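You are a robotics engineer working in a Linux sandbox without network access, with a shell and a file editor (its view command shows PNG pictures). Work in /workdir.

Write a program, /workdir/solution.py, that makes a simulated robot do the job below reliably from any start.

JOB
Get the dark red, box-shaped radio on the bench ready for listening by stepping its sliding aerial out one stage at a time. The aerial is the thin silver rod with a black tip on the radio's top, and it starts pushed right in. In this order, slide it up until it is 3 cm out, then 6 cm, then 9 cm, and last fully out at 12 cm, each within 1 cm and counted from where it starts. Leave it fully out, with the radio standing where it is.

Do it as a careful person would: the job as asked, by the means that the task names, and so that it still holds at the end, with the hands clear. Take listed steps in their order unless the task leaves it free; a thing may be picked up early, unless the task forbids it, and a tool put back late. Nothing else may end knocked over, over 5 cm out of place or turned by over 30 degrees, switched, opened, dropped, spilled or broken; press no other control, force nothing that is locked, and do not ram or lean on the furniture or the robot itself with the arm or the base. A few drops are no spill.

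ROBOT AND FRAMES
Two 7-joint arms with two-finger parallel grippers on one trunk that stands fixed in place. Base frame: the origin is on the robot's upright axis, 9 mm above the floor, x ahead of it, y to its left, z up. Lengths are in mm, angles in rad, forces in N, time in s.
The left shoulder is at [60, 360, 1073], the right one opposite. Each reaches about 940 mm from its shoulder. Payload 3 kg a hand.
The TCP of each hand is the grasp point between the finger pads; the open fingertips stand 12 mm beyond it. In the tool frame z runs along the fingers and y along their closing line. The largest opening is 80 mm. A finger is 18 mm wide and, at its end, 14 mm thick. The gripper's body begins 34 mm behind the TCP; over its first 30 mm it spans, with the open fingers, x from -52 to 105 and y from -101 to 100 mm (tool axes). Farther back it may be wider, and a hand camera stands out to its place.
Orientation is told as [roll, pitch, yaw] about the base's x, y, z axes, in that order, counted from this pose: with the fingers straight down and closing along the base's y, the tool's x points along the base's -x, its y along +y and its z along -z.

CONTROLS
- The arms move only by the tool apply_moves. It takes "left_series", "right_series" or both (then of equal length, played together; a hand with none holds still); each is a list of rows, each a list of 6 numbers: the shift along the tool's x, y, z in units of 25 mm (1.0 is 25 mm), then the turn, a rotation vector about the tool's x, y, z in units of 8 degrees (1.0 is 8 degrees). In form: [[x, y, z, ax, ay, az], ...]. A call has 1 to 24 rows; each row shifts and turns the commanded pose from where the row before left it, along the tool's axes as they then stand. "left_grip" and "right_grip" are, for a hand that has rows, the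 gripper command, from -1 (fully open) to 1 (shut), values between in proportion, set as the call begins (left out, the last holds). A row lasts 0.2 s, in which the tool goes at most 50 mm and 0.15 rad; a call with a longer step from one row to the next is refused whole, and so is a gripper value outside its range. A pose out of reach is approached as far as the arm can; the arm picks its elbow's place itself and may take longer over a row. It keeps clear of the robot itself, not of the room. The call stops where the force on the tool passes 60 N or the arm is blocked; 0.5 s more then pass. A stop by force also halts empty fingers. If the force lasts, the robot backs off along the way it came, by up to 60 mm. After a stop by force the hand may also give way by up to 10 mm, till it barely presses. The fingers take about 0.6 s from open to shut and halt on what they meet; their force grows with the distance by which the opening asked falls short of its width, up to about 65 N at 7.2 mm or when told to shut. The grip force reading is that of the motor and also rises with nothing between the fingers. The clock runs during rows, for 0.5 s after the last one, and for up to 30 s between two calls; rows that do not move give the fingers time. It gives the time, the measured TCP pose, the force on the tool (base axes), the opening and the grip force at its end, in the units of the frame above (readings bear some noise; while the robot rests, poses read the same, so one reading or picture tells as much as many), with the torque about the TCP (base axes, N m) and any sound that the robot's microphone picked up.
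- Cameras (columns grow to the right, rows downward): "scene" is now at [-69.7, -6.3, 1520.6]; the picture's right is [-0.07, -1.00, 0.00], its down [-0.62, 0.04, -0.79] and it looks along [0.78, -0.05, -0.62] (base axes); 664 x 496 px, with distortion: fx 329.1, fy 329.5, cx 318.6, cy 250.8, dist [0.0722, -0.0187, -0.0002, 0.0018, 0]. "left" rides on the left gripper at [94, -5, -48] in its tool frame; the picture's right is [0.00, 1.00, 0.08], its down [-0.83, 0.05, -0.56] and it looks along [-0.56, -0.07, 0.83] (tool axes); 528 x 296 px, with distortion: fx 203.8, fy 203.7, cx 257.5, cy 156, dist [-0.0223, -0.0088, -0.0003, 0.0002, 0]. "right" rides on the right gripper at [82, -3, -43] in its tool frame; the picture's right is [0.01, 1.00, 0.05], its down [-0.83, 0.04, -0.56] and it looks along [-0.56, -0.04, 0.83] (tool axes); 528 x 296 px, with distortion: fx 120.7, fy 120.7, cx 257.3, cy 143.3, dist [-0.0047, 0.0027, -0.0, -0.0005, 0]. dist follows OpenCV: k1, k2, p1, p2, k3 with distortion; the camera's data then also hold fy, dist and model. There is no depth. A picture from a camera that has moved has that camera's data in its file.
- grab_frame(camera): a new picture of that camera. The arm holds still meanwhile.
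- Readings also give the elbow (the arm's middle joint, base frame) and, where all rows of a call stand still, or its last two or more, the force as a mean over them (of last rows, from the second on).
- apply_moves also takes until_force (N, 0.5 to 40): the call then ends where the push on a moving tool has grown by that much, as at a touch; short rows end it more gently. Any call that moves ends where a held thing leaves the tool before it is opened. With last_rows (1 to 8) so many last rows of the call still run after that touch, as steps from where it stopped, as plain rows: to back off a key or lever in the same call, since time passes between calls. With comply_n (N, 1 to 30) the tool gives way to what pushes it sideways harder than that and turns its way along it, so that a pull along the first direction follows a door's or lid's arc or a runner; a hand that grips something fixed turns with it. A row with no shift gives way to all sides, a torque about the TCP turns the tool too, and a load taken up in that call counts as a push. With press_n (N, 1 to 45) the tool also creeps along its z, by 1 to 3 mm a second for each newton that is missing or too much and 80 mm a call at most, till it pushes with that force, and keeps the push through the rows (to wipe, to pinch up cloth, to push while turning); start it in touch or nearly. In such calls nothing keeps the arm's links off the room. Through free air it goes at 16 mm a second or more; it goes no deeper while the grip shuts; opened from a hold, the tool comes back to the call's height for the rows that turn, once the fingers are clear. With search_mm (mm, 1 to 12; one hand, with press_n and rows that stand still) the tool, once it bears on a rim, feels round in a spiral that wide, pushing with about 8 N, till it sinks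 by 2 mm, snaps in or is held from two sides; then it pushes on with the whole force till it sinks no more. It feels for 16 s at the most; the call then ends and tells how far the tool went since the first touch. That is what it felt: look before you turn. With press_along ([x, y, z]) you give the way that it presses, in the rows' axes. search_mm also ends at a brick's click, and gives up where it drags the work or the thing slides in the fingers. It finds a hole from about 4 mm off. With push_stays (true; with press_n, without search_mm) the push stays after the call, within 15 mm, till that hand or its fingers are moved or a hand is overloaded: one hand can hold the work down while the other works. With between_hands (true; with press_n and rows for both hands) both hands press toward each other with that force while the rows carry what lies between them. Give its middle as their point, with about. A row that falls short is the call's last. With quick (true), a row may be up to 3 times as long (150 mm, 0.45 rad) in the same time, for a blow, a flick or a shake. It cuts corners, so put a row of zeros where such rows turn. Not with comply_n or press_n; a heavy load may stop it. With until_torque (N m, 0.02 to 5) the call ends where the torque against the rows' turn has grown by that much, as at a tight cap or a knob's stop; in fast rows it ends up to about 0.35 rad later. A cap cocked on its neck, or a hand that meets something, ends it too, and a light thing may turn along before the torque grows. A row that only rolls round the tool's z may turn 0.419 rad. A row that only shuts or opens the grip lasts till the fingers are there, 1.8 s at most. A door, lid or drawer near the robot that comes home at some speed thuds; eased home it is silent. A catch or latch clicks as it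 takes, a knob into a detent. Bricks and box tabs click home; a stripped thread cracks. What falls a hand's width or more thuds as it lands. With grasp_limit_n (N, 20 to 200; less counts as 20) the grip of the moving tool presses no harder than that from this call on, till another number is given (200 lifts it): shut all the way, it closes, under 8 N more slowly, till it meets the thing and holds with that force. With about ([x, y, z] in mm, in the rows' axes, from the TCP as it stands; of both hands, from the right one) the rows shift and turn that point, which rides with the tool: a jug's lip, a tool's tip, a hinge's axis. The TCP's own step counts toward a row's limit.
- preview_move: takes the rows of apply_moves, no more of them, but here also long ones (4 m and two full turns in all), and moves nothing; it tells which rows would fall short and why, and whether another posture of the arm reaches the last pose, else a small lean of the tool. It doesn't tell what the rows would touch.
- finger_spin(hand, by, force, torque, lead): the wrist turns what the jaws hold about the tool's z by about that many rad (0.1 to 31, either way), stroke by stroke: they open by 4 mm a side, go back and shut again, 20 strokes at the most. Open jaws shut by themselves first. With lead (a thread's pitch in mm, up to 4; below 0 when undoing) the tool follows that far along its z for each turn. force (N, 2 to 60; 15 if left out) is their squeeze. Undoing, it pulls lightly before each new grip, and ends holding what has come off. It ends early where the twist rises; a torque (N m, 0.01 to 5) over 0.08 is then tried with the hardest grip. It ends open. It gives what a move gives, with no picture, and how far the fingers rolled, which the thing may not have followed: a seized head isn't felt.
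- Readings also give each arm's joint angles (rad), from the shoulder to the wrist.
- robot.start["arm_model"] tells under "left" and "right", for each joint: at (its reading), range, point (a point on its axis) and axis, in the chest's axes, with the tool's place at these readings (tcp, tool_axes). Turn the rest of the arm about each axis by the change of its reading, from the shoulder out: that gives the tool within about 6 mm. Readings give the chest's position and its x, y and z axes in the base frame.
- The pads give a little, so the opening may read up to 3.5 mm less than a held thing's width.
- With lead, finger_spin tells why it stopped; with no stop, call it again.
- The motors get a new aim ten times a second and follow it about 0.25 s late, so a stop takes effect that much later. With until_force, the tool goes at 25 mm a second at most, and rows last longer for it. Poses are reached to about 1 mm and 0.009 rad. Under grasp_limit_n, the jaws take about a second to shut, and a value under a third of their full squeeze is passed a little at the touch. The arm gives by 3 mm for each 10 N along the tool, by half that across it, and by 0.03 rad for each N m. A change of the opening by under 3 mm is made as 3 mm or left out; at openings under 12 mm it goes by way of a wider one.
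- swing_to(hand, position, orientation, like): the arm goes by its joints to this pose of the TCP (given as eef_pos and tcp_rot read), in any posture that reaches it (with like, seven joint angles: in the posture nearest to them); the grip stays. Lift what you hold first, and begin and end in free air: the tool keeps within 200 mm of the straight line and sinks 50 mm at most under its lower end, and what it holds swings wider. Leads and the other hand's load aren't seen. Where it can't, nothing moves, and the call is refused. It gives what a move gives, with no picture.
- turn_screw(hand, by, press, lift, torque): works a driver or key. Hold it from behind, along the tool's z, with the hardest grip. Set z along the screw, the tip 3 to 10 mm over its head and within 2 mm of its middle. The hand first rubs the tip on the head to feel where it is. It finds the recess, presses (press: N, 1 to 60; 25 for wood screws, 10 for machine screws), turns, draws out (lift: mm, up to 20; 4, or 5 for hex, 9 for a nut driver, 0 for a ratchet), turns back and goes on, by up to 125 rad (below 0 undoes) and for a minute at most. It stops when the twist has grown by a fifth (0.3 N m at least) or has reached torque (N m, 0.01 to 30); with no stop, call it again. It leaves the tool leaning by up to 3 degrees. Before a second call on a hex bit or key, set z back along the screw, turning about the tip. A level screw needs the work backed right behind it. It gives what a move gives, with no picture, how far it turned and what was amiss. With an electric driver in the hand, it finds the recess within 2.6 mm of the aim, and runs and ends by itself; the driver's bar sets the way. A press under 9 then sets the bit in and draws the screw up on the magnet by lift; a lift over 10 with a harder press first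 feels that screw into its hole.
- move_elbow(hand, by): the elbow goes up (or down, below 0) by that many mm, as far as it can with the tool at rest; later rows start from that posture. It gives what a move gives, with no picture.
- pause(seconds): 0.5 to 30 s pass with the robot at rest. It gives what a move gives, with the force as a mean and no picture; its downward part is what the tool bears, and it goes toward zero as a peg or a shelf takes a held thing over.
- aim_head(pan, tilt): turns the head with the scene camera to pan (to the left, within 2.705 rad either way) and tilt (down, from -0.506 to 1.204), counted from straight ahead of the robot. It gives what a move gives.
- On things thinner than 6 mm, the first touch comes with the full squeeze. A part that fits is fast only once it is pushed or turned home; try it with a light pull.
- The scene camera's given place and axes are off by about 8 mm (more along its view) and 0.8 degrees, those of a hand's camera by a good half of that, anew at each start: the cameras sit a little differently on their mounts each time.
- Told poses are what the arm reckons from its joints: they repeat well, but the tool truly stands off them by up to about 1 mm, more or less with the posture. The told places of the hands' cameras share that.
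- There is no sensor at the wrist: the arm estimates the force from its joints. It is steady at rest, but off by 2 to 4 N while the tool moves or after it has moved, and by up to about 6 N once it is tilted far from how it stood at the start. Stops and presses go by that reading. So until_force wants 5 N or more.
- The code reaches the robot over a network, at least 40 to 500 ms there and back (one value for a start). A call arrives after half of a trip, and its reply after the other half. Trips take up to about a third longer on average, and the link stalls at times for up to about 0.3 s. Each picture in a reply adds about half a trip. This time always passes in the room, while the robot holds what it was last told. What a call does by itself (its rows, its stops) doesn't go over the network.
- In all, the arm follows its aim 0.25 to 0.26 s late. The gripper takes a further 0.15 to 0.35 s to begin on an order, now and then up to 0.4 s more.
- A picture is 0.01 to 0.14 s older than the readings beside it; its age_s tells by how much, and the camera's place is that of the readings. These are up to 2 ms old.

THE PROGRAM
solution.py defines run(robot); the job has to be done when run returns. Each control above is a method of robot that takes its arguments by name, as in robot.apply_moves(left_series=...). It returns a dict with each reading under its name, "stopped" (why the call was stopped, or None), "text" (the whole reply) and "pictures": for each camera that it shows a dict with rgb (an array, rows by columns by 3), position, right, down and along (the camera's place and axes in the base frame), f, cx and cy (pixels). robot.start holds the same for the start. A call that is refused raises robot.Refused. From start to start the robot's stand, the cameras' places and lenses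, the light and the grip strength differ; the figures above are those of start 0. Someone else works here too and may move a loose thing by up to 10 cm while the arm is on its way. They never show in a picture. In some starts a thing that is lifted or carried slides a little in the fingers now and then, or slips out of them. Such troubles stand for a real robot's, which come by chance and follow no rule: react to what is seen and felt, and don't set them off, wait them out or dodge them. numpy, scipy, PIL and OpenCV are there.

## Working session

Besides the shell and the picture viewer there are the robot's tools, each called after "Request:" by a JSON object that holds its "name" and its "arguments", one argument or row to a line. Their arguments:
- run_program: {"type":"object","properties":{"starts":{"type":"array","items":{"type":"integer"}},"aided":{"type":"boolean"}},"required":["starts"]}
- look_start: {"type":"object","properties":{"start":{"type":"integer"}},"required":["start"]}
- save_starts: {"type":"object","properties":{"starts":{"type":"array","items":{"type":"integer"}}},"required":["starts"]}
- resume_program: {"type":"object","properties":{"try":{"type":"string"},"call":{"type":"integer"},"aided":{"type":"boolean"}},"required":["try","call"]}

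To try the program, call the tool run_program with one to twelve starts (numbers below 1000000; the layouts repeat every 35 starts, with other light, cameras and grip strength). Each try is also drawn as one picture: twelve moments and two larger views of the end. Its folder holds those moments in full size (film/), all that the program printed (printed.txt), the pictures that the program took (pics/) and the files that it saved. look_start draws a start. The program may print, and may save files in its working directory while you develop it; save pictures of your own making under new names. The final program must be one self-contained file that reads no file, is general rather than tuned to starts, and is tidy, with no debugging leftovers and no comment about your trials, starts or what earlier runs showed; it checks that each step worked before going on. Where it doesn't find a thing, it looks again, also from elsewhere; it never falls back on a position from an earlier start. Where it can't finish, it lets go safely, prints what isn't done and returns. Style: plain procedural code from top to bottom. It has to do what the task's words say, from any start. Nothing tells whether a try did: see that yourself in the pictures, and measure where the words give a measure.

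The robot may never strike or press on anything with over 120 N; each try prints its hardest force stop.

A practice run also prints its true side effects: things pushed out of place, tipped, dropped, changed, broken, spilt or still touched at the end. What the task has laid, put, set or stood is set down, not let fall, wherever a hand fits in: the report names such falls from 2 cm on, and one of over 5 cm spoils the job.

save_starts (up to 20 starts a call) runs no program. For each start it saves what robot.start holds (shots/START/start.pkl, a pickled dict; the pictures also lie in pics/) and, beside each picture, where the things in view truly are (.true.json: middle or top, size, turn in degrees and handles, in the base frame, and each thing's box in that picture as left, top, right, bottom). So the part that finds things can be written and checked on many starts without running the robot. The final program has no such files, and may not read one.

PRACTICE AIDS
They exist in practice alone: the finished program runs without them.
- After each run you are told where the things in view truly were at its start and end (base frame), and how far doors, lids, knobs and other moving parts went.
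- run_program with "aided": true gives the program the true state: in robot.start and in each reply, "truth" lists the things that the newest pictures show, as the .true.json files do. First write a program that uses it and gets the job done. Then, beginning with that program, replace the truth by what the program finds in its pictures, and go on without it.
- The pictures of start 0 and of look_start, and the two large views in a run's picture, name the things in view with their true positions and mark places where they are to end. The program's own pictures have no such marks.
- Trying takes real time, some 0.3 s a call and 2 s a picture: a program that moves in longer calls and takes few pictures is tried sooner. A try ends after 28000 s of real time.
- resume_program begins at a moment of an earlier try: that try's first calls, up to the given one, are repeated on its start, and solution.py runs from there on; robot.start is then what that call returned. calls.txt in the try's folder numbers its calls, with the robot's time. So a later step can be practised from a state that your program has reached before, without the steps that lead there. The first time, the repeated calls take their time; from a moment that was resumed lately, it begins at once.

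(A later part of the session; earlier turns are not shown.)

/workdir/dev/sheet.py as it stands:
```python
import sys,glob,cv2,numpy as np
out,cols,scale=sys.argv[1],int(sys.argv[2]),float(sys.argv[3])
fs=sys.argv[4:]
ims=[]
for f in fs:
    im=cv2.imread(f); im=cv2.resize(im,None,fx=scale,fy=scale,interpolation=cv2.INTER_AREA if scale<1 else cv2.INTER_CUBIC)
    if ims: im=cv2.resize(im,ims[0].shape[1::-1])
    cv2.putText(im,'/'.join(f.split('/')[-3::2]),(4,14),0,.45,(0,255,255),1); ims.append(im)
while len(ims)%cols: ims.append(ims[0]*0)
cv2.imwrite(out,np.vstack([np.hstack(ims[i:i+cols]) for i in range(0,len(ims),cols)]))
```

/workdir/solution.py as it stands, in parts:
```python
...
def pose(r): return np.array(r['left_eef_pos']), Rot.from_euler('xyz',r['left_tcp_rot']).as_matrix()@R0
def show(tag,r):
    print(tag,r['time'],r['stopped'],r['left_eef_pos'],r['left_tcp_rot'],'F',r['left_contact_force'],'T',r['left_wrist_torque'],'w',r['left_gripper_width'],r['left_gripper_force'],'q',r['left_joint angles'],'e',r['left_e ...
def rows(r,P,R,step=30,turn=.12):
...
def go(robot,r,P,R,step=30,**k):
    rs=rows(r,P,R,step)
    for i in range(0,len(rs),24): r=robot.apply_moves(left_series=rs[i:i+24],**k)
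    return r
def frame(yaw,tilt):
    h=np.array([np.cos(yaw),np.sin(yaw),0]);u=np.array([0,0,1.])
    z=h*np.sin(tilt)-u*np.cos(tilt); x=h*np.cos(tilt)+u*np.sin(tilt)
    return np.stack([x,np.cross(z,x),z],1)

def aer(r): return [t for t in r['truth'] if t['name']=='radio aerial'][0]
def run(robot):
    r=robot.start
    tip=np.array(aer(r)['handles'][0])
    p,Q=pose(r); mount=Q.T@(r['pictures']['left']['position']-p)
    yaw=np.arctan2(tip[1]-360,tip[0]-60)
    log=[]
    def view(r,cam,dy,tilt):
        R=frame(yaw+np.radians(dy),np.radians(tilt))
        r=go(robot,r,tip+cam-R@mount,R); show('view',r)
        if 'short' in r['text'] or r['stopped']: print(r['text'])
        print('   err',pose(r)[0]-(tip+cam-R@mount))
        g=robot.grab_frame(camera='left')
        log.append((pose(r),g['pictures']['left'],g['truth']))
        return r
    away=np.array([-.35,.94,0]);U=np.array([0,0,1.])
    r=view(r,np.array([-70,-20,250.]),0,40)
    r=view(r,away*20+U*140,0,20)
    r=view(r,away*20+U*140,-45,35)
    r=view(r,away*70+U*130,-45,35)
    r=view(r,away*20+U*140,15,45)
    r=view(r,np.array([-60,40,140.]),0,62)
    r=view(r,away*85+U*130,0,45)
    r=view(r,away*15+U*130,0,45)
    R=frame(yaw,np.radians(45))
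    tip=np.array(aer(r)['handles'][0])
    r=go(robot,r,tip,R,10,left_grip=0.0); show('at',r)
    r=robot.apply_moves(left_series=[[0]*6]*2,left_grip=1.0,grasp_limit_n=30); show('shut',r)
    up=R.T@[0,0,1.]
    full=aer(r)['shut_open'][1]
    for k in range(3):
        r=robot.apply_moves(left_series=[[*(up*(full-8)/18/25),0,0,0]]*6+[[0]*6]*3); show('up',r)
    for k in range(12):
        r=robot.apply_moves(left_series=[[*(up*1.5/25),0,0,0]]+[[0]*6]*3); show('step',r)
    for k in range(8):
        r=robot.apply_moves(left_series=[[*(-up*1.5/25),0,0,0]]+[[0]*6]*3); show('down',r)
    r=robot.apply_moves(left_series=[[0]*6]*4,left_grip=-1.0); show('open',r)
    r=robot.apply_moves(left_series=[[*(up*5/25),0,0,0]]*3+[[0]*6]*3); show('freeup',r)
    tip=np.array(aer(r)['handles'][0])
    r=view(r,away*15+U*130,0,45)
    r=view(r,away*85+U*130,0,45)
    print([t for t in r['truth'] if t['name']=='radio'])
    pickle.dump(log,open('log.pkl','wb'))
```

Request:
{"name": "run_program", "arguments": {
  "starts": [0,4,15,26],
  "aided": true
}}

```text
start 0: the program ran to its end; ended at 57 s after 47 calls; force stops 0; side effects: none; picture: runs/005_start0/film.png
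truly, at the start (base frame, mm): radio aerial middle [696.0, -5.0, 983.0], slid to -0.0 (shut 0.0, open 115.0); arbor press lever middle [863.0, 309.0, 1190.0], turned to -0.0 degrees (shut 0.0, open 100.0); arbor press ram middle [897.0, 255.0, 1052.0], slid to 0.0 (shut 0.0, open 57.0); radio plug middle [604.0, 73.0, 912.0], turned 92.0 degrees; measuring jug middle [683.0, 401.0, 896.0], turned 102.0 degrees
truly, at the end (base frame, mm): radio aerial middle [696.0, -5.0, 983.0], slid to -0.0 (shut 0.0, open 115.0); radio plug middle [604.0, 73.0, 912.0], turned 92.0 degrees; radio cord middle [634.0, 24.0, 844.0]; radio middle [732.0, -95.0, 908.0], turned 92.0 degrees; arbor press ram middle [897.0, 255.0, 1052.0], slid to 0.0 (shut 0.0, open 57.0); arbor press lever middle [863.0, 309.0, 1190.0], turned to -0.0 degrees (shut 0.0, open 100.0); measuring jug middle [683.0, 401.0, 896.0], turned 102.0 degrees; oil can middle [911.0, 35.0, 923.0], turned -11.0 degrees
truly, parts that move: radio aerial slides from 0 (shut) to 115 (open) mm: -0 at the start, -0 to -0 on the way, -0 at the end; arbor press lever turns from 0 (shut) to 100 (open) degrees: -0 at the start, -0 to -0 on the way, -0 at the end; arbor press ram slides from 0 (shut) to 57 (open) mm: 0 at the start, 0 to 0 on the way, 0 at the end; skate wheel bearing slides from 0 (shut) to 7 (open) mm: 0 at the start, 0 to 0 on the way, 0 at the end
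F [-0.7, 0.0, 3.5] T [0.11, 0.11, 0.06] w 0.0 33.2 q [-1.452, -0.737, 1.857, 1.944, 1.609, 0.485, 2.051] e [111.2, 123.0, 1292.0] [] [(-0.0, [[696.0, -5.0, 1025.0]])]
down 49.5 None [669.5, 15.0, 1058.4] [-0.007, 0.817, 2.592] F [-0.9, 0.0, 3.3] T [0.13, 0.06, 0.09] w 0.0 32.3 q [-1.454, -0.737, 1.859, 1.944, 1.613, 0.483, 2.047] e [112.1, 122.9, 1291.1] [] [(-0.0, [[696.0, -5.0, 1025.0]])]
open 51.9 None [670.0, 15.1, 1057.9] [-0.007, 0.817, 2.592] F [-1.5, -0.7, 2.5] T [0.24, -0.08, 0.17] w 79.9 0.1 q [-1.456, -0.738, 1.861, 1.944, 1.614, 0.485, 2.047] e [112.1, 122.1, 1291.0] [] [(-0.0, [[696.0, -5.0, 1025.0]])]
freeup 54.4 None [669.5, 16.4, 1071.9] [-0.005, 0.817, 2.592] F [-1.0, 0.5, 2.3] T [0.09, 0.04, -0.09] w 79.9 0.0 q [-1.438, -0.719, 1.834, 1.946, 1.569, 0.49, 2.077] e [109.0, 127.1, 1297.0] [] [(-0.0, [[696.0, -5.0, 1025.0]])]
view 55.9 None [667.7, 17.0, 1069.4] [-0.005, 0.817, 2.592] F [-0.8, 1.3, 2.0] T [-0.03, 0.11, -0.08] w 79.9 0.0 q [-1.436, -0.709, 1.843, 1.953, 1.567, 0.478, 2.07] e [108.8, 128.9, 1298.0] [] [(-0.0, [[696.0, -5.0, 1025.0]])]
time: 55.9
left_eef_pos: [667.7, 17.0, 1069.4]
left_tcp_rot: [-0.005, 0.817, 2.592]
left_contact_force: [-0.8, 1.3, 2.0]
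left_wrist_torque: [-0.03, 0.11, -0.08]
left_gripper_width: 79.9
left_gripper_force: 0.0
left_joint angles: [-1.436, -0.709, 1.843, 1.953, 1.567, 0.478, 2.07]
left_elbow: [108.8, 128.9, 1298.0]
left hand out of reach, approached as far as the arm can: row 1 (row 1: joint 7 at its end (1 is at the shoulder); short by 17.0 mm and 0.035 rad)
right_eef_pos: [446.4, -189.4, 1372.2]
right_tcp_rot: [0.0, 0.0, 0.0]
right_contact_force: [0.5, -0.9, 1.8]
right_wrist_torque: [0.15, 0.12, 0.0]
right_gripper_width: 79.9
right_gripper_force: 0.0
right_joint angles: [0.216, -0.305, 0.15, 1.607, 0.047, 1.836, 0.372]
right_elbow: [41.0, -351.9, 1399.0]
left joints allow a turn about the tool's z of: [6.109, 0.0]
chest position: [-0.1, -0.1, 1073.0]
chest axes: [[1.0, 0.0, 0.0], [0.0, 1.0, -0.0001], [0.0, 0.0001, 1.0]]
head pan, tilt: [-0.066, 0.665]
   err [ 8.4010202  -3.92363431 15.16271632]
view 57.2 None [634.0, 86.3, 1053.5] [0.007, 0.787, 2.63] F [-1.2, -1.1, 2.5] T [-0.02, 0.23, 0.15] w 79.9 0.0 q [-1.306, -0.585, 1.723, 2.161, 1.607, 0.445, 1.925] e [89.8, 159.9, 1329.9] [] [(-0.0, [[696.0, -5.0, 1025.0]])]
   err [-0.7989798  -0.42363431 -0.73728368]
[{'name': 'radio', 'centre': [732.0, -95.0, 908.0], 'size': [229.0, 105.0, 155.0], 'yaw': 92.0, 'tilt': 0, 'foot_top_z': [831.0, 986.0]}]

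start 4: the program ran to its end; ended at 52 s after 47 calls; force stops 0; side effects: none; picture: runs/005_start4/film.png
truly, at the start (base frame, mm): radio aerial middle [744.0, -108.0, 1110.0], slid to -0.0 (shut 0.0, open 127.0)
truly, at the end (base frame, mm): radio aerial middle [744.0, -108.0, 1110.0], slid to -0.0 (shut 0.0, open 127.0); radio plug middle [656.0, -8.0, 1031.0], turned 84.0 degrees; radio cord middle [680.0, -66.0, 956.0]; radio middle [770.0, -212.0, 1027.0], turned 84.0 degrees; arbor press ram middle [1006.0, 147.0, 1186.0], slid to 0.0 (shut 0.0, open 64.0); arbor press lever middle [977.0, 211.0, 1339.0], turned to -0.0 degrees (shut 0.0, open 100.0); oil can middle [991.0, -92.0, 1041.0], turned -28.0 degrees; measuring jug middle [786.0, 340.0, 1013.0], turned 91.0 degrees
truly, parts that move: radio aerial slides from 0 (shut) to 127 (open) mm: -0 at the start, -0 to -0 on the way, -0 at the end; arbor press ram slides from 0 (shut) to 64 (open) mm: 0 at the start, 0 to 0 on the way, 0 at the end; arbor press lever turns from 0 (shut) to 100 (open) degrees: -0 at the start, -0 to -0 on the way, -0 at the end
 1.489, 1.485, 1.581, 1.274, 2.072] e [160.0, 106.9, 1254.1] [] [(-0.0, [[744.0, -108.0, 1156.0]])]
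time: 51.1
left_eef_pos: [703.0, -34.7, 1218.8]
left_tcp_rot: [-0.054, 0.717, 2.152]
left_contact_force: [0.1, -0.8, -0.3]
left_wrist_torque: [0.09, -0.23, 0.14]
left_gripper_width: 80.0
left_gripper_force: 0.2
left_joint angles: [-1.641, -0.981, 1.489, 1.485, 1.581, 1.274, 2.072]
left_elbow: [160.0, 106.9, 1254.1]
left hand out of reach, approached as far as the arm can: row 1 (row 1: joint 7 at its end (1 is at the shoulder); short by 13.0 mm and 0.087 rad)
right_eef_pos: [411.1, -258.0, 1393.1]
right_tcp_rot: [-0.001, 0.0, 0.0]
right_contact_force: [-0.1, -0.4, -0.4]
right_wrist_torque: [-0.08, -0.15, 0.05]
right_gripper_width: 80.0
right_gripper_force: 0.1
right_joint angles: [0.098, -0.435, 0.12, 1.662, 0.052, 1.913, 0.223]
right_elbow: [-0.1, -356.0, 1394.2]
left joints allow a turn about the tool's z of: [5.76, 0.0]
chest position: [0.1, -0.0, 1072.9]
chest axes: [[1.0, 0.0, 0.0], [0.0, 1.0, 0.0], [0.0, 0.0, 1.0]]
head pan, tilt: [0.035, 0.511]
   err [-7.79665729 40.69827948 29.95733101]
view 51.9 None [702.2, -34.9, 1218.6] [-0.054, 0.717, 2.152] F [1.6, 1.1, -1.2] T [-0.11, -0.23, 0.14] w 80.0 0.1 q [-1.634, -0.962, 1.504, 1.489, 1.56, 1.257, 2.072] e [158.1, 110.2, 1258.1] [] [(-0.0, [[744.0, -108.0, 1156.0]])]
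time: 51.9
left_eef_pos: [702.2, -34.9, 1218.6]
left_tcp_rot: [-0.054, 0.717, 2.152]
left_contact_force: [1.6, 1.1, -1.2]
left_wrist_torque: [-0.11, -0.23, 0.14]
left_gripper_width: 80.0
left_gripper_force: 0.1
left_joint angles: [-1.634, -0.962, 1.504, 1.489, 1.56, 1.257, 2.072]
left_elbow: [158.1, 110.2, 1258.1]
left hand out of reach, approached as far as the arm can: row 1 (row 1: joint 7 at its end (1 is at the shoulder); short by 10.0 mm and 0.087 rad)
right_eef_pos: [411.1, -257.9, 1393.1]
right_tcp_rot: [-0.001, 0.0, 0.0]
right_contact_force: [0.0, 0.0, -0.4]
right_wrist_torque: [-0.14, -0.12, 0.06]
right_gripper_width: 80.0
right_gripper_force: 0.1
right_joint angles: [0.098, -0.435, 0.12, 1.662, 0.052, 1.913, 0.223]
right_elbow: [-0.1, -356.0, 1394.2]
left joints allow a turn about the tool's z of: [5.76, 0.0]
chest position: [0.1, 0.1, 1072.9]
chest axes: [[1.0, 0.0, 0.0], [0.0, 1.0, -0.0001], [0.0, 0.0001, 1.0]]
head pan, tilt: [0.035, 0.511]
   err [ 15.90334271 -25.30172052  29.75733101]
[{'name': 'radio', 'centre': [770.0, -212.0, 1027.0], 'size': [254.0, 117.0, 172.0], 'yaw': 84.0, 'tilt': 0, 'foot_top_z': [941.0, 1113.0]}]

start 15: the program ran to its end; ended at 59 s after 47 calls; force stops 0; side effects: none; picture: runs/005_start15/film.png
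truly, at the start (base frame, mm): radio aerial middle [761.0, -82.0, 1081.0], slid to -0.0 (shut 0.0, open 125.0)
truly, at the end (base frame, mm): radio aerial middle [761.0, -82.0, 1081.0], slid to -0.0 (shut 0.0, open 125.0); radio plug middle [673.0, 15.0, 1004.0], turned 85.0 degrees; radio cord middle [698.0, -42.0, 929.0]; radio middle [789.0, -184.0, 999.0], turned 85.0 degrees; arbor press ram middle [1015.0, 173.0, 1156.0], slid to 0.0 (shut 0.0, open 63.0); oil can middle [992.0, -58.0, 1015.0], turned -30.0 degrees; arbor press lever middle [986.0, 236.0, 1307.0], turned to -0.0 degrees (shut 0.0, open 100.0); measuring jug middle [803.0, 353.0, 988.0], turned 98.0 degrees
truly, parts that move: radio aerial slides from 0 (shut) to 125 (open) mm: -0 at the start, -0 to -0 on the way, -0 at the end; arbor press ram slides from 0 (shut) to 63 (open) mm: 0 at the start, 0 to 0 on the way, 0 at the end; arbor press lever turns from 0 (shut) to 100 (open) degrees: -0 at the start, -0 to -0 on the way, -0 at the end
75, -0.667, 1.824, 1.738, 1.562, 0.44, 2.079] e [119.1, 142.0, 1308.1] [] [(-0.0, [[761.0, -82.0, 1127.0]])]
time: 58.0
left_eef_pos: [697.5, -30.2, 1192.7]
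left_tcp_rot: [-0.021, 1.031, 2.531]
left_contact_force: [-0.8, -2.1, 2.1]
left_wrist_torque: [0.37, -0.12, 0.03]
left_gripper_width: 79.9
left_gripper_force: 0.1
left_joint angles: [-1.475, -0.667, 1.824, 1.738, 1.562, 0.44, 2.079]
left_elbow: [119.1, 142.0, 1308.1]
left hand out of reach, approached as far as the arm can: row 1 (row 1: joint 7 at its end (1 is at the shoulder); short by 18.0 mm and 0.087 rad)
right_eef_pos: [403.2, -270.1, 1432.8]
right_tcp_rot: [0.0, 0.002, 0.0]
right_contact_force: [-0.4, 2.2, -2.6]
right_wrist_torque: [-0.32, -0.27, 0.07]
right_gripper_width: 80.0
right_gripper_force: 0.1
right_joint angles: [0.068, -0.386, 0.119, 1.496, 0.051, 2.03, 0.201]
right_elbow: [16.0, -353.1, 1397.1]
left joints allow a turn about the tool's z of: [5.76, 0.0]
chest position: [0.1, 0.2, 1073.0]
chest axes: [[1.0, 0.0, 0.0], [0.0, 1.0, 0.0], [0.0, 0.0, 1.0]]
head pan, tilt: [-0.278, 0.661]
   err [-34.58027447  25.25817163  31.93723292]
view 59.1 None [698.0, -28.9, 1191.5] [-0.021, 1.031, 2.531] F [0.0, -1.7, 1.3] T [0.28, -0.15, -0.02] w 79.9 0.2 q [-1.477, -0.667, 1.826, 1.74, 1.567, 0.44, 2.073] e [119.0, 142.0, 1309.0] [] [(-0.0, [[761.0, -82.0, 1127.0]])]
time: 59.1
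left_eef_pos: [698.0, -28.9, 1191.5]
left_tcp_rot: [-0.021, 1.031, 2.531]
left_contact_force: [0.0, -1.7, 1.3]
left_wrist_torque: [0.28, -0.15, -0.02]
left_gripper_width: 79.9
left_gripper_force: 0.2
left_joint angles: [-1.477, -0.667, 1.826, 1.74, 1.567, 0.44, 2.073]
left_elbow: [119.0, 142.0, 1309.0]
left hand out of reach, approached as far as the arm can: row 1 (row 1: joint 7 at its end (1 is at the shoulder); short by 16.0 mm and 0.087 rad)
right_eef_pos: [403.2, -270.1, 1432.8]
right_tcp_rot: [0.0, 0.002, 0.0]
right_contact_force: [-0.5, 2.3, -2.5]
right_wrist_torque: [-0.33, -0.28, 0.07]
right_gripper_width: 80.0
right_gripper_force: 0.0
right_joint angles: [0.068, -0.386, 0.119, 1.496, 0.051, 2.03, 0.201]
right_elbow: [16.0, -353.1, 1397.1]
left joints allow a turn about the tool's z of: [5.585, 0.0]
chest position: [0.1, 0.2, 1073.0]
chest axes: [[1.0, 0.0, 0.0], [0.0, 1.0, 0.0], [0.0, 0.0, 1.0]]
head pan, tilt: [-0.278, 0.661]
   err [ -9.58027447 -39.24182837  30.73723292]
[{'name': 'radio', 'centre': [789.0, -184.0, 999.0], 'size': [250.0, 115.0, 169.0], 'yaw': 85.0, 'tilt': 0, 'foot_top_z': [915.0, 1084.0]}]

start 26: the program ran to its end; ended at 61 s after 47 calls; force stops 0; side effects: none; picture: runs/005_start26/film.png
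truly, at the start (base frame, mm): radio aerial middle [786.0, -88.0, 1002.0], slid to -0.0 (shut 0.0, open 116.0)
truly, at the end (base frame, mm): radio aerial middle [786.0, -88.0, 1002.0], slid to -0.0 (shut 0.0, open 116.0); radio plug middle [697.0, -3.0, 929.0], turned 89.0 degrees; radio cord middle [724.0, -55.0, 860.0]; radio middle [817.0, -181.0, 926.0], turned 89.0 degrees; arbor press ram middle [1005.0, 164.0, 1071.0], slid to 0.0 (shut 0.0, open 58.0); arbor press lever middle [974.0, 220.0, 1211.0], turned to -0.0 degrees (shut 0.0, open 100.0); oil can middle [1015.0, -59.0, 932.0], turned 66.0 degrees; measuring jug middle [794.0, 322.0, 916.0], turned 81.0 degrees
truly, parts that move: radio aerial slides from 0 (shut) to 116 (open) mm: -0 at the start, -0 to -0 on the way, -0 at the end; arbor press lever turns from 0 (shut) to 100 (open) degrees: -0 at the start, -0 to -0 on the way, -0 at the end; arbor press ram slides from 0 (shut) to 58 (open) mm: 0 at the start, 0 to 0 on the way, 0 at the end
8, -0.728, 1.864, 1.714, 1.559, 0.534, 2.08] e [141.0, 131.9, 1292.9] [] [(-0.0, [[786.0, -88.0, 1044.0]])]
time: 60.1
left_eef_pos: [719.3, -14.0, 1152.5]
left_tcp_rot: [-0.018, 0.948, 2.52]
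left_contact_force: [-0.2, -0.2, -1.8]
left_wrist_torque: [-0.15, -0.2, -0.12]
left_gripper_width: 79.9
left_gripper_force: 0.1
left_joint angles: [-1.578, -0.728, 1.864, 1.714, 1.559, 0.534, 2.08]
left_elbow: [141.0, 131.9, 1292.9]
left hand out of reach, approached as far as the arm can: row 1 (row 1: joint 7 at its end (1 is at the shoulder); short by 24.0 mm and 0.052 rad)
right_eef_pos: [494.2, -343.9, 1341.7]
right_tcp_rot: [0.0, 0.0, 0.0]
right_contact_force: [-0.2, 0.4, -0.5]
right_wrist_torque: [-0.14, 0.19, -0.03]
right_gripper_width: 79.9
right_gripper_force: 0.0
right_joint angles: [0.079, -0.307, -0.033, 1.698, -0.01, 1.751, 0.045]
right_elbow: [43.0, -364.1, 1398.9]
left joints allow a turn about the tool's z of: [5.585, 0.0]
chest position: [-0.0, 0.3, 1073.1]
chest axes: [[1.0, 0.0, 0.0], [0.0, 1.0, 0.0], [0.0, 0.0, 1.0]]
head pan, tilt: [0.129, 0.686]
   err [-34.78782472  46.14996694  76.99997462]
view 61.0 None [720.3, -12.2, 1147.2] [-0.018, 0.946, 2.52] F [-0.2, 0.1, -2.2] T [-0.13, -0.3, 0.0] w 79.9 0.1 q [-1.585, -0.731, 1.873, 1.717, 1.574, 0.531, 2.063] e [142.1, 131.9, 1292.1] [] [(-0.0, [[786.0, -88.0, 1044.0]])]
time: 61.0
left_eef_pos: [720.3, -12.2, 1147.2]
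left_tcp_rot: [-0.018, 0.946, 2.52]
left_contact_force: [-0.2, 0.1, -2.2]
left_wrist_torque: [-0.13, -0.3, 0.0]
left_gripper_width: 79.9
left_gripper_force: 0.1
left_joint angles: [-1.585, -0.731, 1.873, 1.717, 1.574, 0.531, 2.063]
left_elbow: [142.1, 131.9, 1292.1]
left hand out of reach, approached as far as the arm can: row 1 (row 1: joint 7 at its end (1 is at the shoulder); short by 21.0 mm and 0.052 rad)
right_eef_pos: [494.3, -344.0, 1341.7]
right_tcp_rot: [0.0, 0.0, 0.0]
right_contact_force: [-0.1, 0.4, -0.4]
right_wrist_torque: [-0.18, 0.21, 0.01]
right_gripper_width: 79.9
right_gripper_force: 0.0
right_joint angles: [0.079, -0.307, -0.033, 1.698, -0.01, 1.751, 0.045]
right_elbow: [43.0, -364.1, 1398.9]
left joints allow a turn about the tool's z of: [5.585, 0.0]
chest position: [-0.0, 0.3, 1073.1]
chest axes: [[1.0, 0.0, 0.0], [0.0, 1.0, 0.0], [0.0, 0.0, 1.0]]
head pan, tilt: [0.129, 0.686]
   err [ -9.28782472 -17.85003306  71.69997462]
[{'name': 'radio', 'centre': [817.0, -181.0, 926.0], 'size': [233.0, 107.0, 157.0], 'yaw': 89.0, 'tilt': 0, 'foot_top_z': [847.0, 1004.0]}]
```

```bash
cd /workdir; python3 - <<'E'
s=open('solution.py').read()
s=s.replace("def show(tag,r):\n    print(","LOG=open('log.txt','w')\ndef P_(*a): print(*a,file=LOG,flush=True)\ndef show(tag,r):\n    P_(")
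s=s[:s.index('def run')]+'''
def run(robot):
    r=robot.start
    tip=np.array(aer(r)['handles'][0])
    p,Q=pose(r); mount=Q.T@(r['pictures']['left']['position']-p)
    yaw=np.arctan2(tip[1]-360,tip[0]-60)
    log=[]
    for t0 in range(30,70):
        R=frame(yaw,np.radians(t0))
        if np.linalg.norm(tip+[0,0,130]-207*R[:,2]-88*R[:,0]-[60,360,1073])<680: break
    print('tilt',t0)
    def view(r,cam,roll,dt):
        R=frame(yaw,np.radians(t0+dt))@Rot.from_euler('z',-roll,degrees=True).as_matrix()
        r=go(robot,r,tip+cam-R@mount,R); show('view',r)
        if 'short' in r['text'] or r['stopped']: print([l for l in r['text'].split('\\n') if 'short' in l],r['stopped'])
        P_('   err',pose(r)[0]-(tip+cam-R@mount))
        g=robot.grab_frame(camera='left')
        log.append((pose(r),g['pictures']['left'],g['truth']))
        return r
    away=np.array([-.35,.94,0]);U=np.array([0,0,1.]);H=np.array([np.cos(yaw),np.sin(yaw),0])
    r=view(r,-H*130+U*260,90,-10)
    r=view(r,away*110+U*140,90,0)
    r=view(r,away*40+U*150,90,-20)
    r=view(r,away*30+U*150,0,-20)
    r=view(r,-H*60+U*160,0,15)
    r=view(r,away*85+U*130,0,0)
    r=view(r,away*15+U*130,0,0)
    R=frame(yaw,np.radians(t0))
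    tip=np.array(aer(r)['handles'][0])
    r=go(robot,r,tip,R,10,left_grip=0.0); show('at',r)
    robot.grab_frame(camera='left')
    r=robot.apply_moves(left_series=[[0]*6]*2,left_grip=1.0,grasp_limit_n=30); show('shut',r)
    up=R.T@[0,0,1.]
    full=aer(r)['shut_open'][1]
    for k in range(3):
        r=robot.apply_moves(left_series=[[*(up*(full-8)/18/25),0,0,0]]*6+[[0]*6]*3); show('up',r)
    for k in range(12):
        r=robot.apply_moves(left_series=[[*(up*1.5/25),0,0,0]]+[[0]*6]*3); show('step',r)
    for k in range(8):
        r=robot.apply_moves(left_series=[[*(-up*1.5/25),0,0,0]]+[[0]*6]*3); show('down',r)
    P_(r['text']);P_(list(r.keys()))
    r=robot.apply_moves(left_series=[[0]*6]*4,left_grip=-1.0); show('open',r)
    r=robot.apply_moves(left_series=[[*(up*5/25),0,0,0]]*3+[[0]*6]*3); show('freeup',r)
    tip=np.array(aer(r)['handles'][0])
    r=view(r,away*15+U*130,0,0)
    r=view(r,away*85+U*130,0,0)
    pickle.dump(log,open('log.pkl','wb'))
'''
open('solution.py','w').write(s)
E
```

```text
(no output)
```

Request:
{"name": "run_program", "arguments": {
  "starts": [0,4,15,26,1,8],
  "aided": true
}}

```text
start 0: the program ran to its end; ended at 62 s after 46 calls; force stops 0; side effects: none; picture: runs/006_start0/film.png
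truly, at the start (base frame, mm): radio aerial middle [696.0, -5.0, 983.0], slid to -0.0 (shut 0.0, open 115.0); arbor press lever middle [863.0, 309.0, 1190.0], turned to -0.0 degrees (shut 0.0, open 100.0); arbor press ram middle [897.0, 255.0, 1052.0], slid to 0.0 (shut 0.0, open 57.0); radio plug middle [604.0, 73.0, 912.0], turned 92.0 degrees; measuring jug middle [683.0, 401.0, 896.0], turned 102.0 degrees
truly, at the end (base frame, mm): radio aerial middle [687.0, 3.0, 1098.0], slid to 114.4 (shut 0.0, open 115.0); radio plug middle [604.0, 73.0, 912.0], turned 92.0 degrees; arbor press lever middle [863.0, 309.0, 1190.0], turned to -0.0 degrees (shut 0.0, open 100.0); radio cord middle [628.0, 28.0, 844.0]; arbor press ram middle [897.0, 255.0, 1052.0], slid to 0.0 (shut 0.0, open 57.0); radio middle [726.0, -85.0, 908.0], turned 93.0 degrees; measuring jug middle [683.0, 401.0, 896.0], turned 102.0 degrees
truly, parts that move: radio aerial slides from 0 (shut) to 115 (open) mm: -0 at the start, -0 to 114.5 on the way, 114.4 at the end; arbor press lever turns from 0 (shut) to 100 (open) degrees: -0 at the start, -0 to -0 on the way, -0 at the end; arbor press ram slides from 0 (shut) to 57 (open) mm: 0 at the start, 0 to 0 on the way, 0 at the end; skate wheel bearing slides from 0 (shut) to 7 (open) mm: 0 at the start, 0 to 0 on the way, 0 at the end
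tilt 30

start 4: the program ran to its end; ended at 61 s after 46 calls; force stops 0; side effects: none; picture: runs/006_start4/film.png
truly, at the start (base frame, mm): radio aerial middle [744.0, -108.0, 1110.0], slid to -0.0 (shut 0.0, open 127.0)
truly, at the end (base frame, mm): radio aerial middle [738.0, -104.0, 1237.0], slid to 126.8 (shut 0.0, open 127.0); radio plug middle [656.0, -8.0, 1031.0], turned 84.0 degrees; radio middle [766.0, -207.0, 1027.0], turned 85.0 degrees; radio cord middle [676.0, -64.0, 956.0]; arbor press lever middle [977.0, 211.0, 1339.0], turned to -0.0 degrees (shut 0.0, open 100.0); arbor press ram middle [1006.0, 147.0, 1186.0], slid to 0.0 (shut 0.0, open 64.0)
truly, parts that move: radio aerial slides from 0 (shut) to 127 (open) mm: -0 at the start, -0 to 127.1 on the way, 126.8 at the end; arbor press ram slides from 0 (shut) to 64 (open) mm: 0 at the start, 0 to 0 on the way, 0 at the end; arbor press lever turns from 0 (shut) to 100 (open) degrees: -0 at the start, -0 to -0 on the way, -0 at the end
tilt 48
['left hand out of reach, approached as far as the arm can: row 3 (row 3: the arm is stretched; short by 5.0 mm and 0.035 rad)'] None

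start 15: the program ran to its end; ended at 67 s after 46 calls; force stops 0; side effects: none; picture: runs/006_start15/film.png
truly, at the start (base frame, mm): radio aerial middle [761.0, -82.0, 1081.0], slid to -0.0 (shut 0.0, open 125.0)
truly, at the end (base frame, mm): radio aerial middle [760.0, -80.0, 1207.0], slid to 125.1 (shut 0.0, open 125.0); radio plug middle [673.0, 15.0, 1004.0], turned 85.0 degrees; arbor press lever middle [986.0, 236.0, 1307.0], turned to -0.0 degrees (shut 0.0, open 100.0); radio middle [787.0, -182.0, 999.0], turned 85.0 degrees; radio cord middle [696.0, -41.0, 930.0]; arbor press ram middle [1015.0, 173.0, 1156.0], slid to 0.0 (shut 0.0, open 63.0)
truly, parts that move: radio aerial slides from 0 (shut) to 125 (open) mm: -0 at the start, -0 to 125.2 on the way, 125.1 at the end; arbor press ram slides from 0 (shut) to 63 (open) mm: 0 at the start, 0 to 0 on the way, 0 at the end; arbor press lever turns from 0 (shut) to 100 (open) degrees: -0 at the start, -0 to -0 on the way, -0 at the end
tilt 44
['left hand out of reach, approached as far as the arm can: row 3 (row 3: the arm is stretched; short by 5.0 mm and 0.035 rad)'] None

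start 26: the program ran to its end; ended at 66 s after 46 calls; force stops 0; side effects: none; picture: runs/006_start26/film.png
truly, at the start (base frame, mm): radio aerial middle [786.0, -88.0, 1002.0], slid to -0.0 (shut 0.0, open 116.0)
truly, at the end (base frame, mm): radio aerial middle [779.0, -81.0, 1118.0], slid to 115.7 (shut 0.0, open 116.0); radio plug middle [697.0, -3.0, 929.0], turned 89.0 degrees; arbor press lever middle [974.0, 220.0, 1211.0], turned to -0.0 degrees (shut 0.0, open 100.0); radio cord middle [720.0, -51.0, 860.0]; radio middle [813.0, -173.0, 926.0], turned 90.0 degrees; arbor press ram middle [1005.0, 164.0, 1071.0], slid to 0.0 (shut 0.0, open 58.0); measuring jug middle [794.0, 322.0, 916.0], turned 81.0 degrees; oil can middle [1015.0, -59.0, 932.0], turned 66.0 degrees
truly, parts that move: radio aerial slides from 0 (shut) to 116 (open) mm: -0 at the start, -0 to 116.3 on the way, 115.7 at the end; arbor press ram slides from 0 (shut) to 58 (open) mm: 0 at the start, 0 to 0 on the way, 0 at the end; arbor press lever turns from 0 (shut) to 100 (open) degrees: -0 at the start, -0 to -0 on the way, -0 at the end
tilt 42
['left hand out of reach, approached as far as the arm can: row 3 (row 3: the arm is stretched; short by 4.0 mm and 0.017 rad)'] None

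start 1: the program ran to its end; ended at 65 s after 46 calls; force stops 0; side effects: none; picture: runs/006_start1/film.png
truly, at the start (base frame, mm): radio aerial middle [750.0, -39.0, 1100.0], slid to -0.0 (shut 0.0, open 127.0)
truly, at the end (base frame, mm): radio aerial middle [741.0, -30.0, 1226.0], slid to 126.0 (shut 0.0, open 127.0); radio plug middle [651.0, 50.0, 1021.0], turned 90.0 degrees; arbor press lever middle [946.0, 303.0, 1328.0], turned to -0.0 degrees (shut 0.0, open 100.0); radio cord middle [676.0, 0.0, 946.0]; radio middle [782.0, -129.0, 1017.0], turned 92.0 degrees; arbor press ram middle [981.0, 242.0, 1175.0], slid to 0.0 (shut 0.0, open 63.0)
truly, parts that move: radio aerial slides from 0 (shut) to 127 (open) mm: -0 at the start, -0 to 126.6 on the way, 126 at the end; arbor press ram slides from 0 (shut) to 63 (open) mm: 0 at the start, 0 to 0 on the way, 0 at the end; arbor press lever turns from 0 (shut) to 100 (open) degrees: -0 at the start, -0 to -0 on the way, -0 at the end
tilt 37
['left hand out of reach, approached as far as the arm can: row 3 (row 3: the arm is stretched; short by 5.0 mm and 0.035 rad)'] None

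start 8: the program ran to its end; ended at 70 s after 46 calls; force stops 0; side effects: none; picture: runs/006_start8/film.png
truly, at the start (base frame, mm): radio aerial middle [731.0, -128.0, 1008.0], slid to -0.0 (shut 0.0, open 117.0); arbor press lever middle [944.0, 166.0, 1219.0], turned to -0.0 degrees (shut 0.0, open 100.0)
truly, at the end (base frame, mm): radio aerial middle [723.0, -127.0, 1125.0], slid to 117.1 (shut 0.0, open 117.0); radio plug middle [649.0, -37.0, 935.0], turned 84.0 degrees; arbor press lever middle [944.0, 166.0, 1219.0], turned to -0.0 degrees (shut 0.0, open 100.0); radio cord middle [668.0, -90.0, 866.0]; radio middle [752.0, -221.0, 931.0], turned 87.0 degrees; arbor press ram middle [970.0, 107.0, 1078.0], slid to 0.0 (shut 0.0, open 59.0); measuring jug middle [771.0, 279.0, 923.0], turned 111.0 degrees
truly, parts that move: radio aerial slides from 0 (shut) to 117 (open) mm: -0 at the start, -0 to 117.1 on the way, 117.1 at the end; arbor press lever turns from 0 (shut) to 100 (open) degrees: -0 at the start, -0 to -0 on the way, -0 at the end; arbor press ram slides from 0 (shut) to 59 (open) mm: 0 at the start, 0 to 0 on the way, 0 at the end
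tilt 35
['left hand out of reach, approached as far as the arm can: row 3 (row 3: the arm is stretched; short by 4.0 mm and 0.017 rad)'] None
```

```bash
cd /workdir; cat > dev/prof.py <<'E'
import re,sys
for d in sys.argv[1:]:
    print(d)
    for l in open(d+'/log.txt'):
        m=re.match(r'(at|shut|up|step|down|open|freeup) \S+ None (\[.*?\]) (\[.*?\]) F (\[.*?\]) T (\[.*?\]) w (\S+) .* q (\[.*?\]).*\[\((.*?), \[(\[.*?\])',l)
        if m: print(' ',m[1],eval(m[2])[2],m[4],m[5] if len(sys.argv)<4 else '',m[8],eval(m[9])[2], (m[6],m[7]) if m[1] in('shut','open') else '')
E
python3 dev/prof.py runs/006_start0 runs/006_start15; python3 - <<'E'
import re
for s in (0,4,15,26,1,8):
    o=[]
    for l in open(f'/workdir/runs/006_start{s}/log.txt'):
        m=re.match(r'(at|shut|up|step|down|open|freeup) \S+ None (\[.*?\]) (\[.*?\]) F (\[.*?\])',l)
        if m: o.append(m[1][0]+str(eval(m[4])[2]))
    print(s,' '.join(o))
E
grep -i "mean\|^\['" runs/006_start0/log.txt
```

```text
runs/006_start0
  at 1024.5 [-1.2, 0.6, 1.7] [-0.14, -0.01, -0.05] -0.0 1025.0 
  shut 1024.9 [-1.1, -0.4, 0.9] [-0.01, 0.04, -0.21] 0.0 1025.0 ('14.3', '[0.19, 0.429, 0.351, 1.82, -0.307, 0.405, -2.943]')
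  up 1060.6 [-2.6, 1.2, -6.1] [-0.05, 0.01, -0.12] 35.6 1061.0 
  up 1096.4 [-2.6, -0.4, -3.7] [0.2, -0.03, 0.05] 71.4 1096.0 
  up 1131.9 [-3.5, 0.4, -5.5] [0.08, -0.13, -0.21] 106.6 1132.0 
  step 1133.1 [-3.2, -0.1, -6.2] [0.05, -0.02, -0.17] 107.7 1133.0 
  step 1134.3 [-3.5, -0.4, -6.0] [0.03, -0.16, -0.15] 108.9 1134.0 
  step 1136.4 [-2.7, 0.4, -5.7] [0.0, -0.13, -0.16] 111.4 1136.0 
  step 1137.8 [-2.7, 0.7, -6.4] [0.01, -0.12, -0.13] 112.5 1138.0 
  step 1139.0 [-2.5, 0.9, -5.8] [-0.04, -0.02, -0.13] 113.8 1139.0 
  step 1139.5 [-2.3, 0.4, -7.5] [0.03, -0.21, -0.1] 114.5 1140.0 
  step 1140.0 [-1.0, -1.8, -11.8] [-0.2, -0.14, -0.1] 114.5 1140.0 
  step 1141.6 [-1.2, -0.6, -11.5] [-0.04, -0.01, -0.02] 114.5 1141.0 
  step 1142.8 [-1.3, -0.3, -11.9] [0.09, -0.15, -0.03] 114.5 1143.0 
  step 1143.9 [-1.3, -0.2, -12.1] [0.08, -0.1, -0.02] 114.5 1144.0 
  step 1145.4 [-2.3, 0.6, -12.4] [-0.08, -0.08, -0.02] 114.5 1145.0 
  step 1147.1 [-1.7, 1.5, -13.7] [0.02, -0.23, -0.14] 114.5 1147.0 
  down 1146.7 [-2.6, 2.3, -9.7] [-0.02, -0.19, -0.1] 114.5 1146.0 
  down 1146.5 [-2.7, 3.5, -7.1] [-0.12, -0.25, -0.09] 114.5 1146.0 
  down 1146.5 [-3.4, 4.9, -3.7] [-0.04, -0.22, -0.19] 114.5 1146.0 
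  down 1146.3 [-3.2, 5.1, -1.3] [0.08, -0.07, -0.18] 114.5 1146.0 
  down 1146.1 [-3.4, 6.0, 0.6] [0.02, -0.02, -0.18] 114.5 1146.0 
  down 1145.5 [-3.8, 6.4, 1.6] [-0.06, -0.04, -0.08] 114.5 1145.0 
  down 1145.3 [-4.1, 7.7, 4.6] [-0.13, 0.1, -0.24] 114.5 1145.0 
  down 1145.4 [-5.0, 8.5, 6.3] [-0.09, 0.08, -0.22] 114.4 1145.0 
  open 1145.2 [-1.5, 1.2, 1.7] [0.05, -0.03, 0.01] 114.4 1139.0 ('79.7', '[0.126, 0.305, 0.436, 1.693, -0.199, 0.641, -3.026]')
  freeup 1152.5 [0.1, -0.5, 1.2] [0.08, 0.08, -0.02] 114.4 1139.0 
runs/006_start15
  at 1127.4 [0.7, -1.2, 1.3] [0.31, 0.04, -0.12] -0.0 1127.0 
  shut 1127.2 [0.4, -2.2, 0.8] [0.36, 0.02, 0.11] 0.0 1127.0 ('15.9', '[0.251, 0.597, 0.387, 1.419, -0.415, 0.41, -2.902]')
  up 1166.1 [-0.1, -1.0, 0.2] [0.33, -0.28, 0.19] 39.1 1166.0 
  up 1204.6 [0.5, -0.1, 0.6] [0.18, 0.07, -0.06] 77.6 1204.0 
  up 1243.5 [3.4, -2.1, -2.7] [-0.01, -0.4, -0.26] 116.3 1243.0 
  step 1245.2 [3.0, -0.9, 0.0] [0.24, -0.06, 0.05] 118.0 1245.0 
  step 1246.4 [2.7, -1.1, -1.0] [0.14, -0.16, -0.07] 119.3 1246.0 
  step 1248.2 [1.7, -1.0, -0.3] [0.1, -0.14, -0.25] 121.1 1248.0 
  step 1249.5 [2.6, -1.5, -0.6] [0.11, -0.24, -0.08] 122.4 1249.0 
  step 1251.2 [1.7, -0.8, -0.4] [0.07, -0.26, -0.1] 124.0 1251.0 
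  step 1252.6 [1.8, -1.5, -0.6] [0.16, -0.25, -0.01] 125.2 1252.0 
  step 1252.6 [1.8, -1.1, -4.0] [0.14, -0.26, -0.02] 125.2 1252.0 
  step 1252.9 [0.4, -2.4, -10.0] [0.1, -0.31, 0.02] 125.2 1252.0 
  step 1253.9 [0.7, -3.3, -11.0] [0.32, -0.11, 0.03] 125.2 1254.0 
  step 1255.5 [-0.5, -1.4, -10.2] [0.26, -0.16, -0.08] 125.2 1255.0 
  step 1257.5 [0.6, -1.9, -10.2] [0.5, 0.01, -0.13] 125.2 1257.0 
  step 1258.6 [0.6, -2.4, -11.3] [0.55, 0.01, -0.01] 125.2 1258.0 
  down 1258.5 [0.4, -1.2, -9.1] [0.51, -0.03, 0.0] 125.2 1258.0 
  down 1257.6 [-0.5, 1.2, -6.3] [0.35, -0.23, 0.1] 125.2 1257.0 
  down 1257.0 [-0.1, 1.6, -4.4] [0.35, -0.02, 0.04] 125.2 1257.0 
  down 1256.3 [0.4, 2.0, -3.2] [0.3, -0.07, -0.1] 125.2 1256.0 
  down 1255.8 [0.1, 2.0, -2.1] [0.23, -0.16, 0.0] 125.2 1255.0 
  down 1255.4 [-0.4, 2.4, -1.9] [0.14, -0.16, 0.01] 125.2 1255.0 
  down 1253.4 [-0.6, 2.6, -0.9] [0.02, -0.23, -0.08] 125.2 1253.0 
  down 1253.4 [-0.5, 3.1, -0.1] [0.04, -0.23, -0.06] 125.2 1253.0 
  open 1253.3 [0.4, 0.1, 1.6] [0.14, -0.03, -0.09] 125.1 1252.0 ('79.9', '[0.239, 0.557, 0.464, 1.176, -0.349, 0.684, -2.983]')
  freeup 1265.2 [0.9, -1.0, 1.2] [0.27, -0.13, -0.03] 125.1 1252.0 
0 a1.7 s0.9 u-6.1 u-3.7 u-5.5 s-6.2 s-6.0 s-5.7 s-6.4 s-5.8 s-7.5 s-11.8 s-11.5 s-11.9 s-12.1 s-12.4 s-13.7 d-9.7 d-7.1 d-3.7 d-1.3 d0.6 d1.6 d4.6 d6.3 o1.7 f1.2
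4 a-0.3 s-0.5 u-3.3 u-2.8 u-2.4 s-4.1 s-4.9 s-5.2 s-1.9 s-4.7 s-3.5 s-4.0 s-8.4 s-12.5 s-14.9 s-16.1 s-16.3 d-12.3 d-9.1 d-4.8 d-4.2 d-1.8 d-0.7 d1.3 d4.1 o1.0 f-0.6
15 a1.3 s0.8 u0.2 u0.6 u-2.7 s0.0 s-1.0 s-0.3 s-0.6 s-0.4 s-0.6 s-4.0 s-10.0 s-11.0 s-10.2 s-10.2 s-11.3 d-9.1 d-6.3 d-4.4 d-3.2 d-2.1 d-1.9 d-0.9 d-0.1 o1.6 f1.2
26 a-0.2 s-0.3 u-1.6 u-3.2 u0.0 s-4.0 s-2.5 s-3.7 s-4.1 s-3.2 s-3.8 s-7.9 s-10.4 s-13.9 s-14.4 s-15.0 s-14.1 d-9.4 d-7.0 d-5.1 d-2.5 d-1.3 d0.2 d0.9 d1.2 o-1.3 f-2.2
1 a1.3 s1.1 u-2.7 u-0.7 u-1.5 s-3.7 s-3.8 s-3.7 s-3.8 s-4.7 s-9.3 s-11.8 s-11.4 s-13.0 s-13.5 s-13.9 s-14.1 d-10.3 d-5.8 d-4.5 d-2.7 d-0.9 d0.6 d2.8 d4.0 o0.6 f-0.2
8 a0.1 s-0.1 u-2.5 u-1.8 u-3.4 s-5.0 s-4.7 s-4.7 s-5.0 s-5.6 s-11.3 s-14.5 s-14.5 s-14.7 s-14.0 s-11.7 s-12.8 d-10.2 d-6.8 d-4.2 d-2.7 d-1.5 d-0.2 d0.0 d-0.4 o-0.2 f-0.3
left_mean force: [-5.03, 8.52, 6.31]
right_mean force: [1.02, -0.12, -0.28]
['stopped', 'text', 'time', 'left_eef_pos', 'left_tcp_rot', 'left_contact_force', 'left_mean force', 'left_wrist_torque', 'left_gripper_width', 'left_gripper_force', 'left_joint angles', 'left_elbow', 'right_eef_pos', 'right_tcp_rot', 'right_contact_force', 'right_mean force', 'right_wrist_torque', 'right_gripper_width', 'right_gripper_force', 'right_joint angles', 'right_elbow', "left joints allow a turn about the tool's z of", 'chest position', 'chest axes', 'head pan, tilt', 'truth', 'pictures']
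```

```bash
cd /workdir; python3 dev/sheet.py dev/a.png 4 0.9 $(ls runs/006_start1/pics/*_left.png | tail -n +2) $(ls runs/006_start15/pics/*_left.png | tail -n +2)
```

```text
(no output)
```

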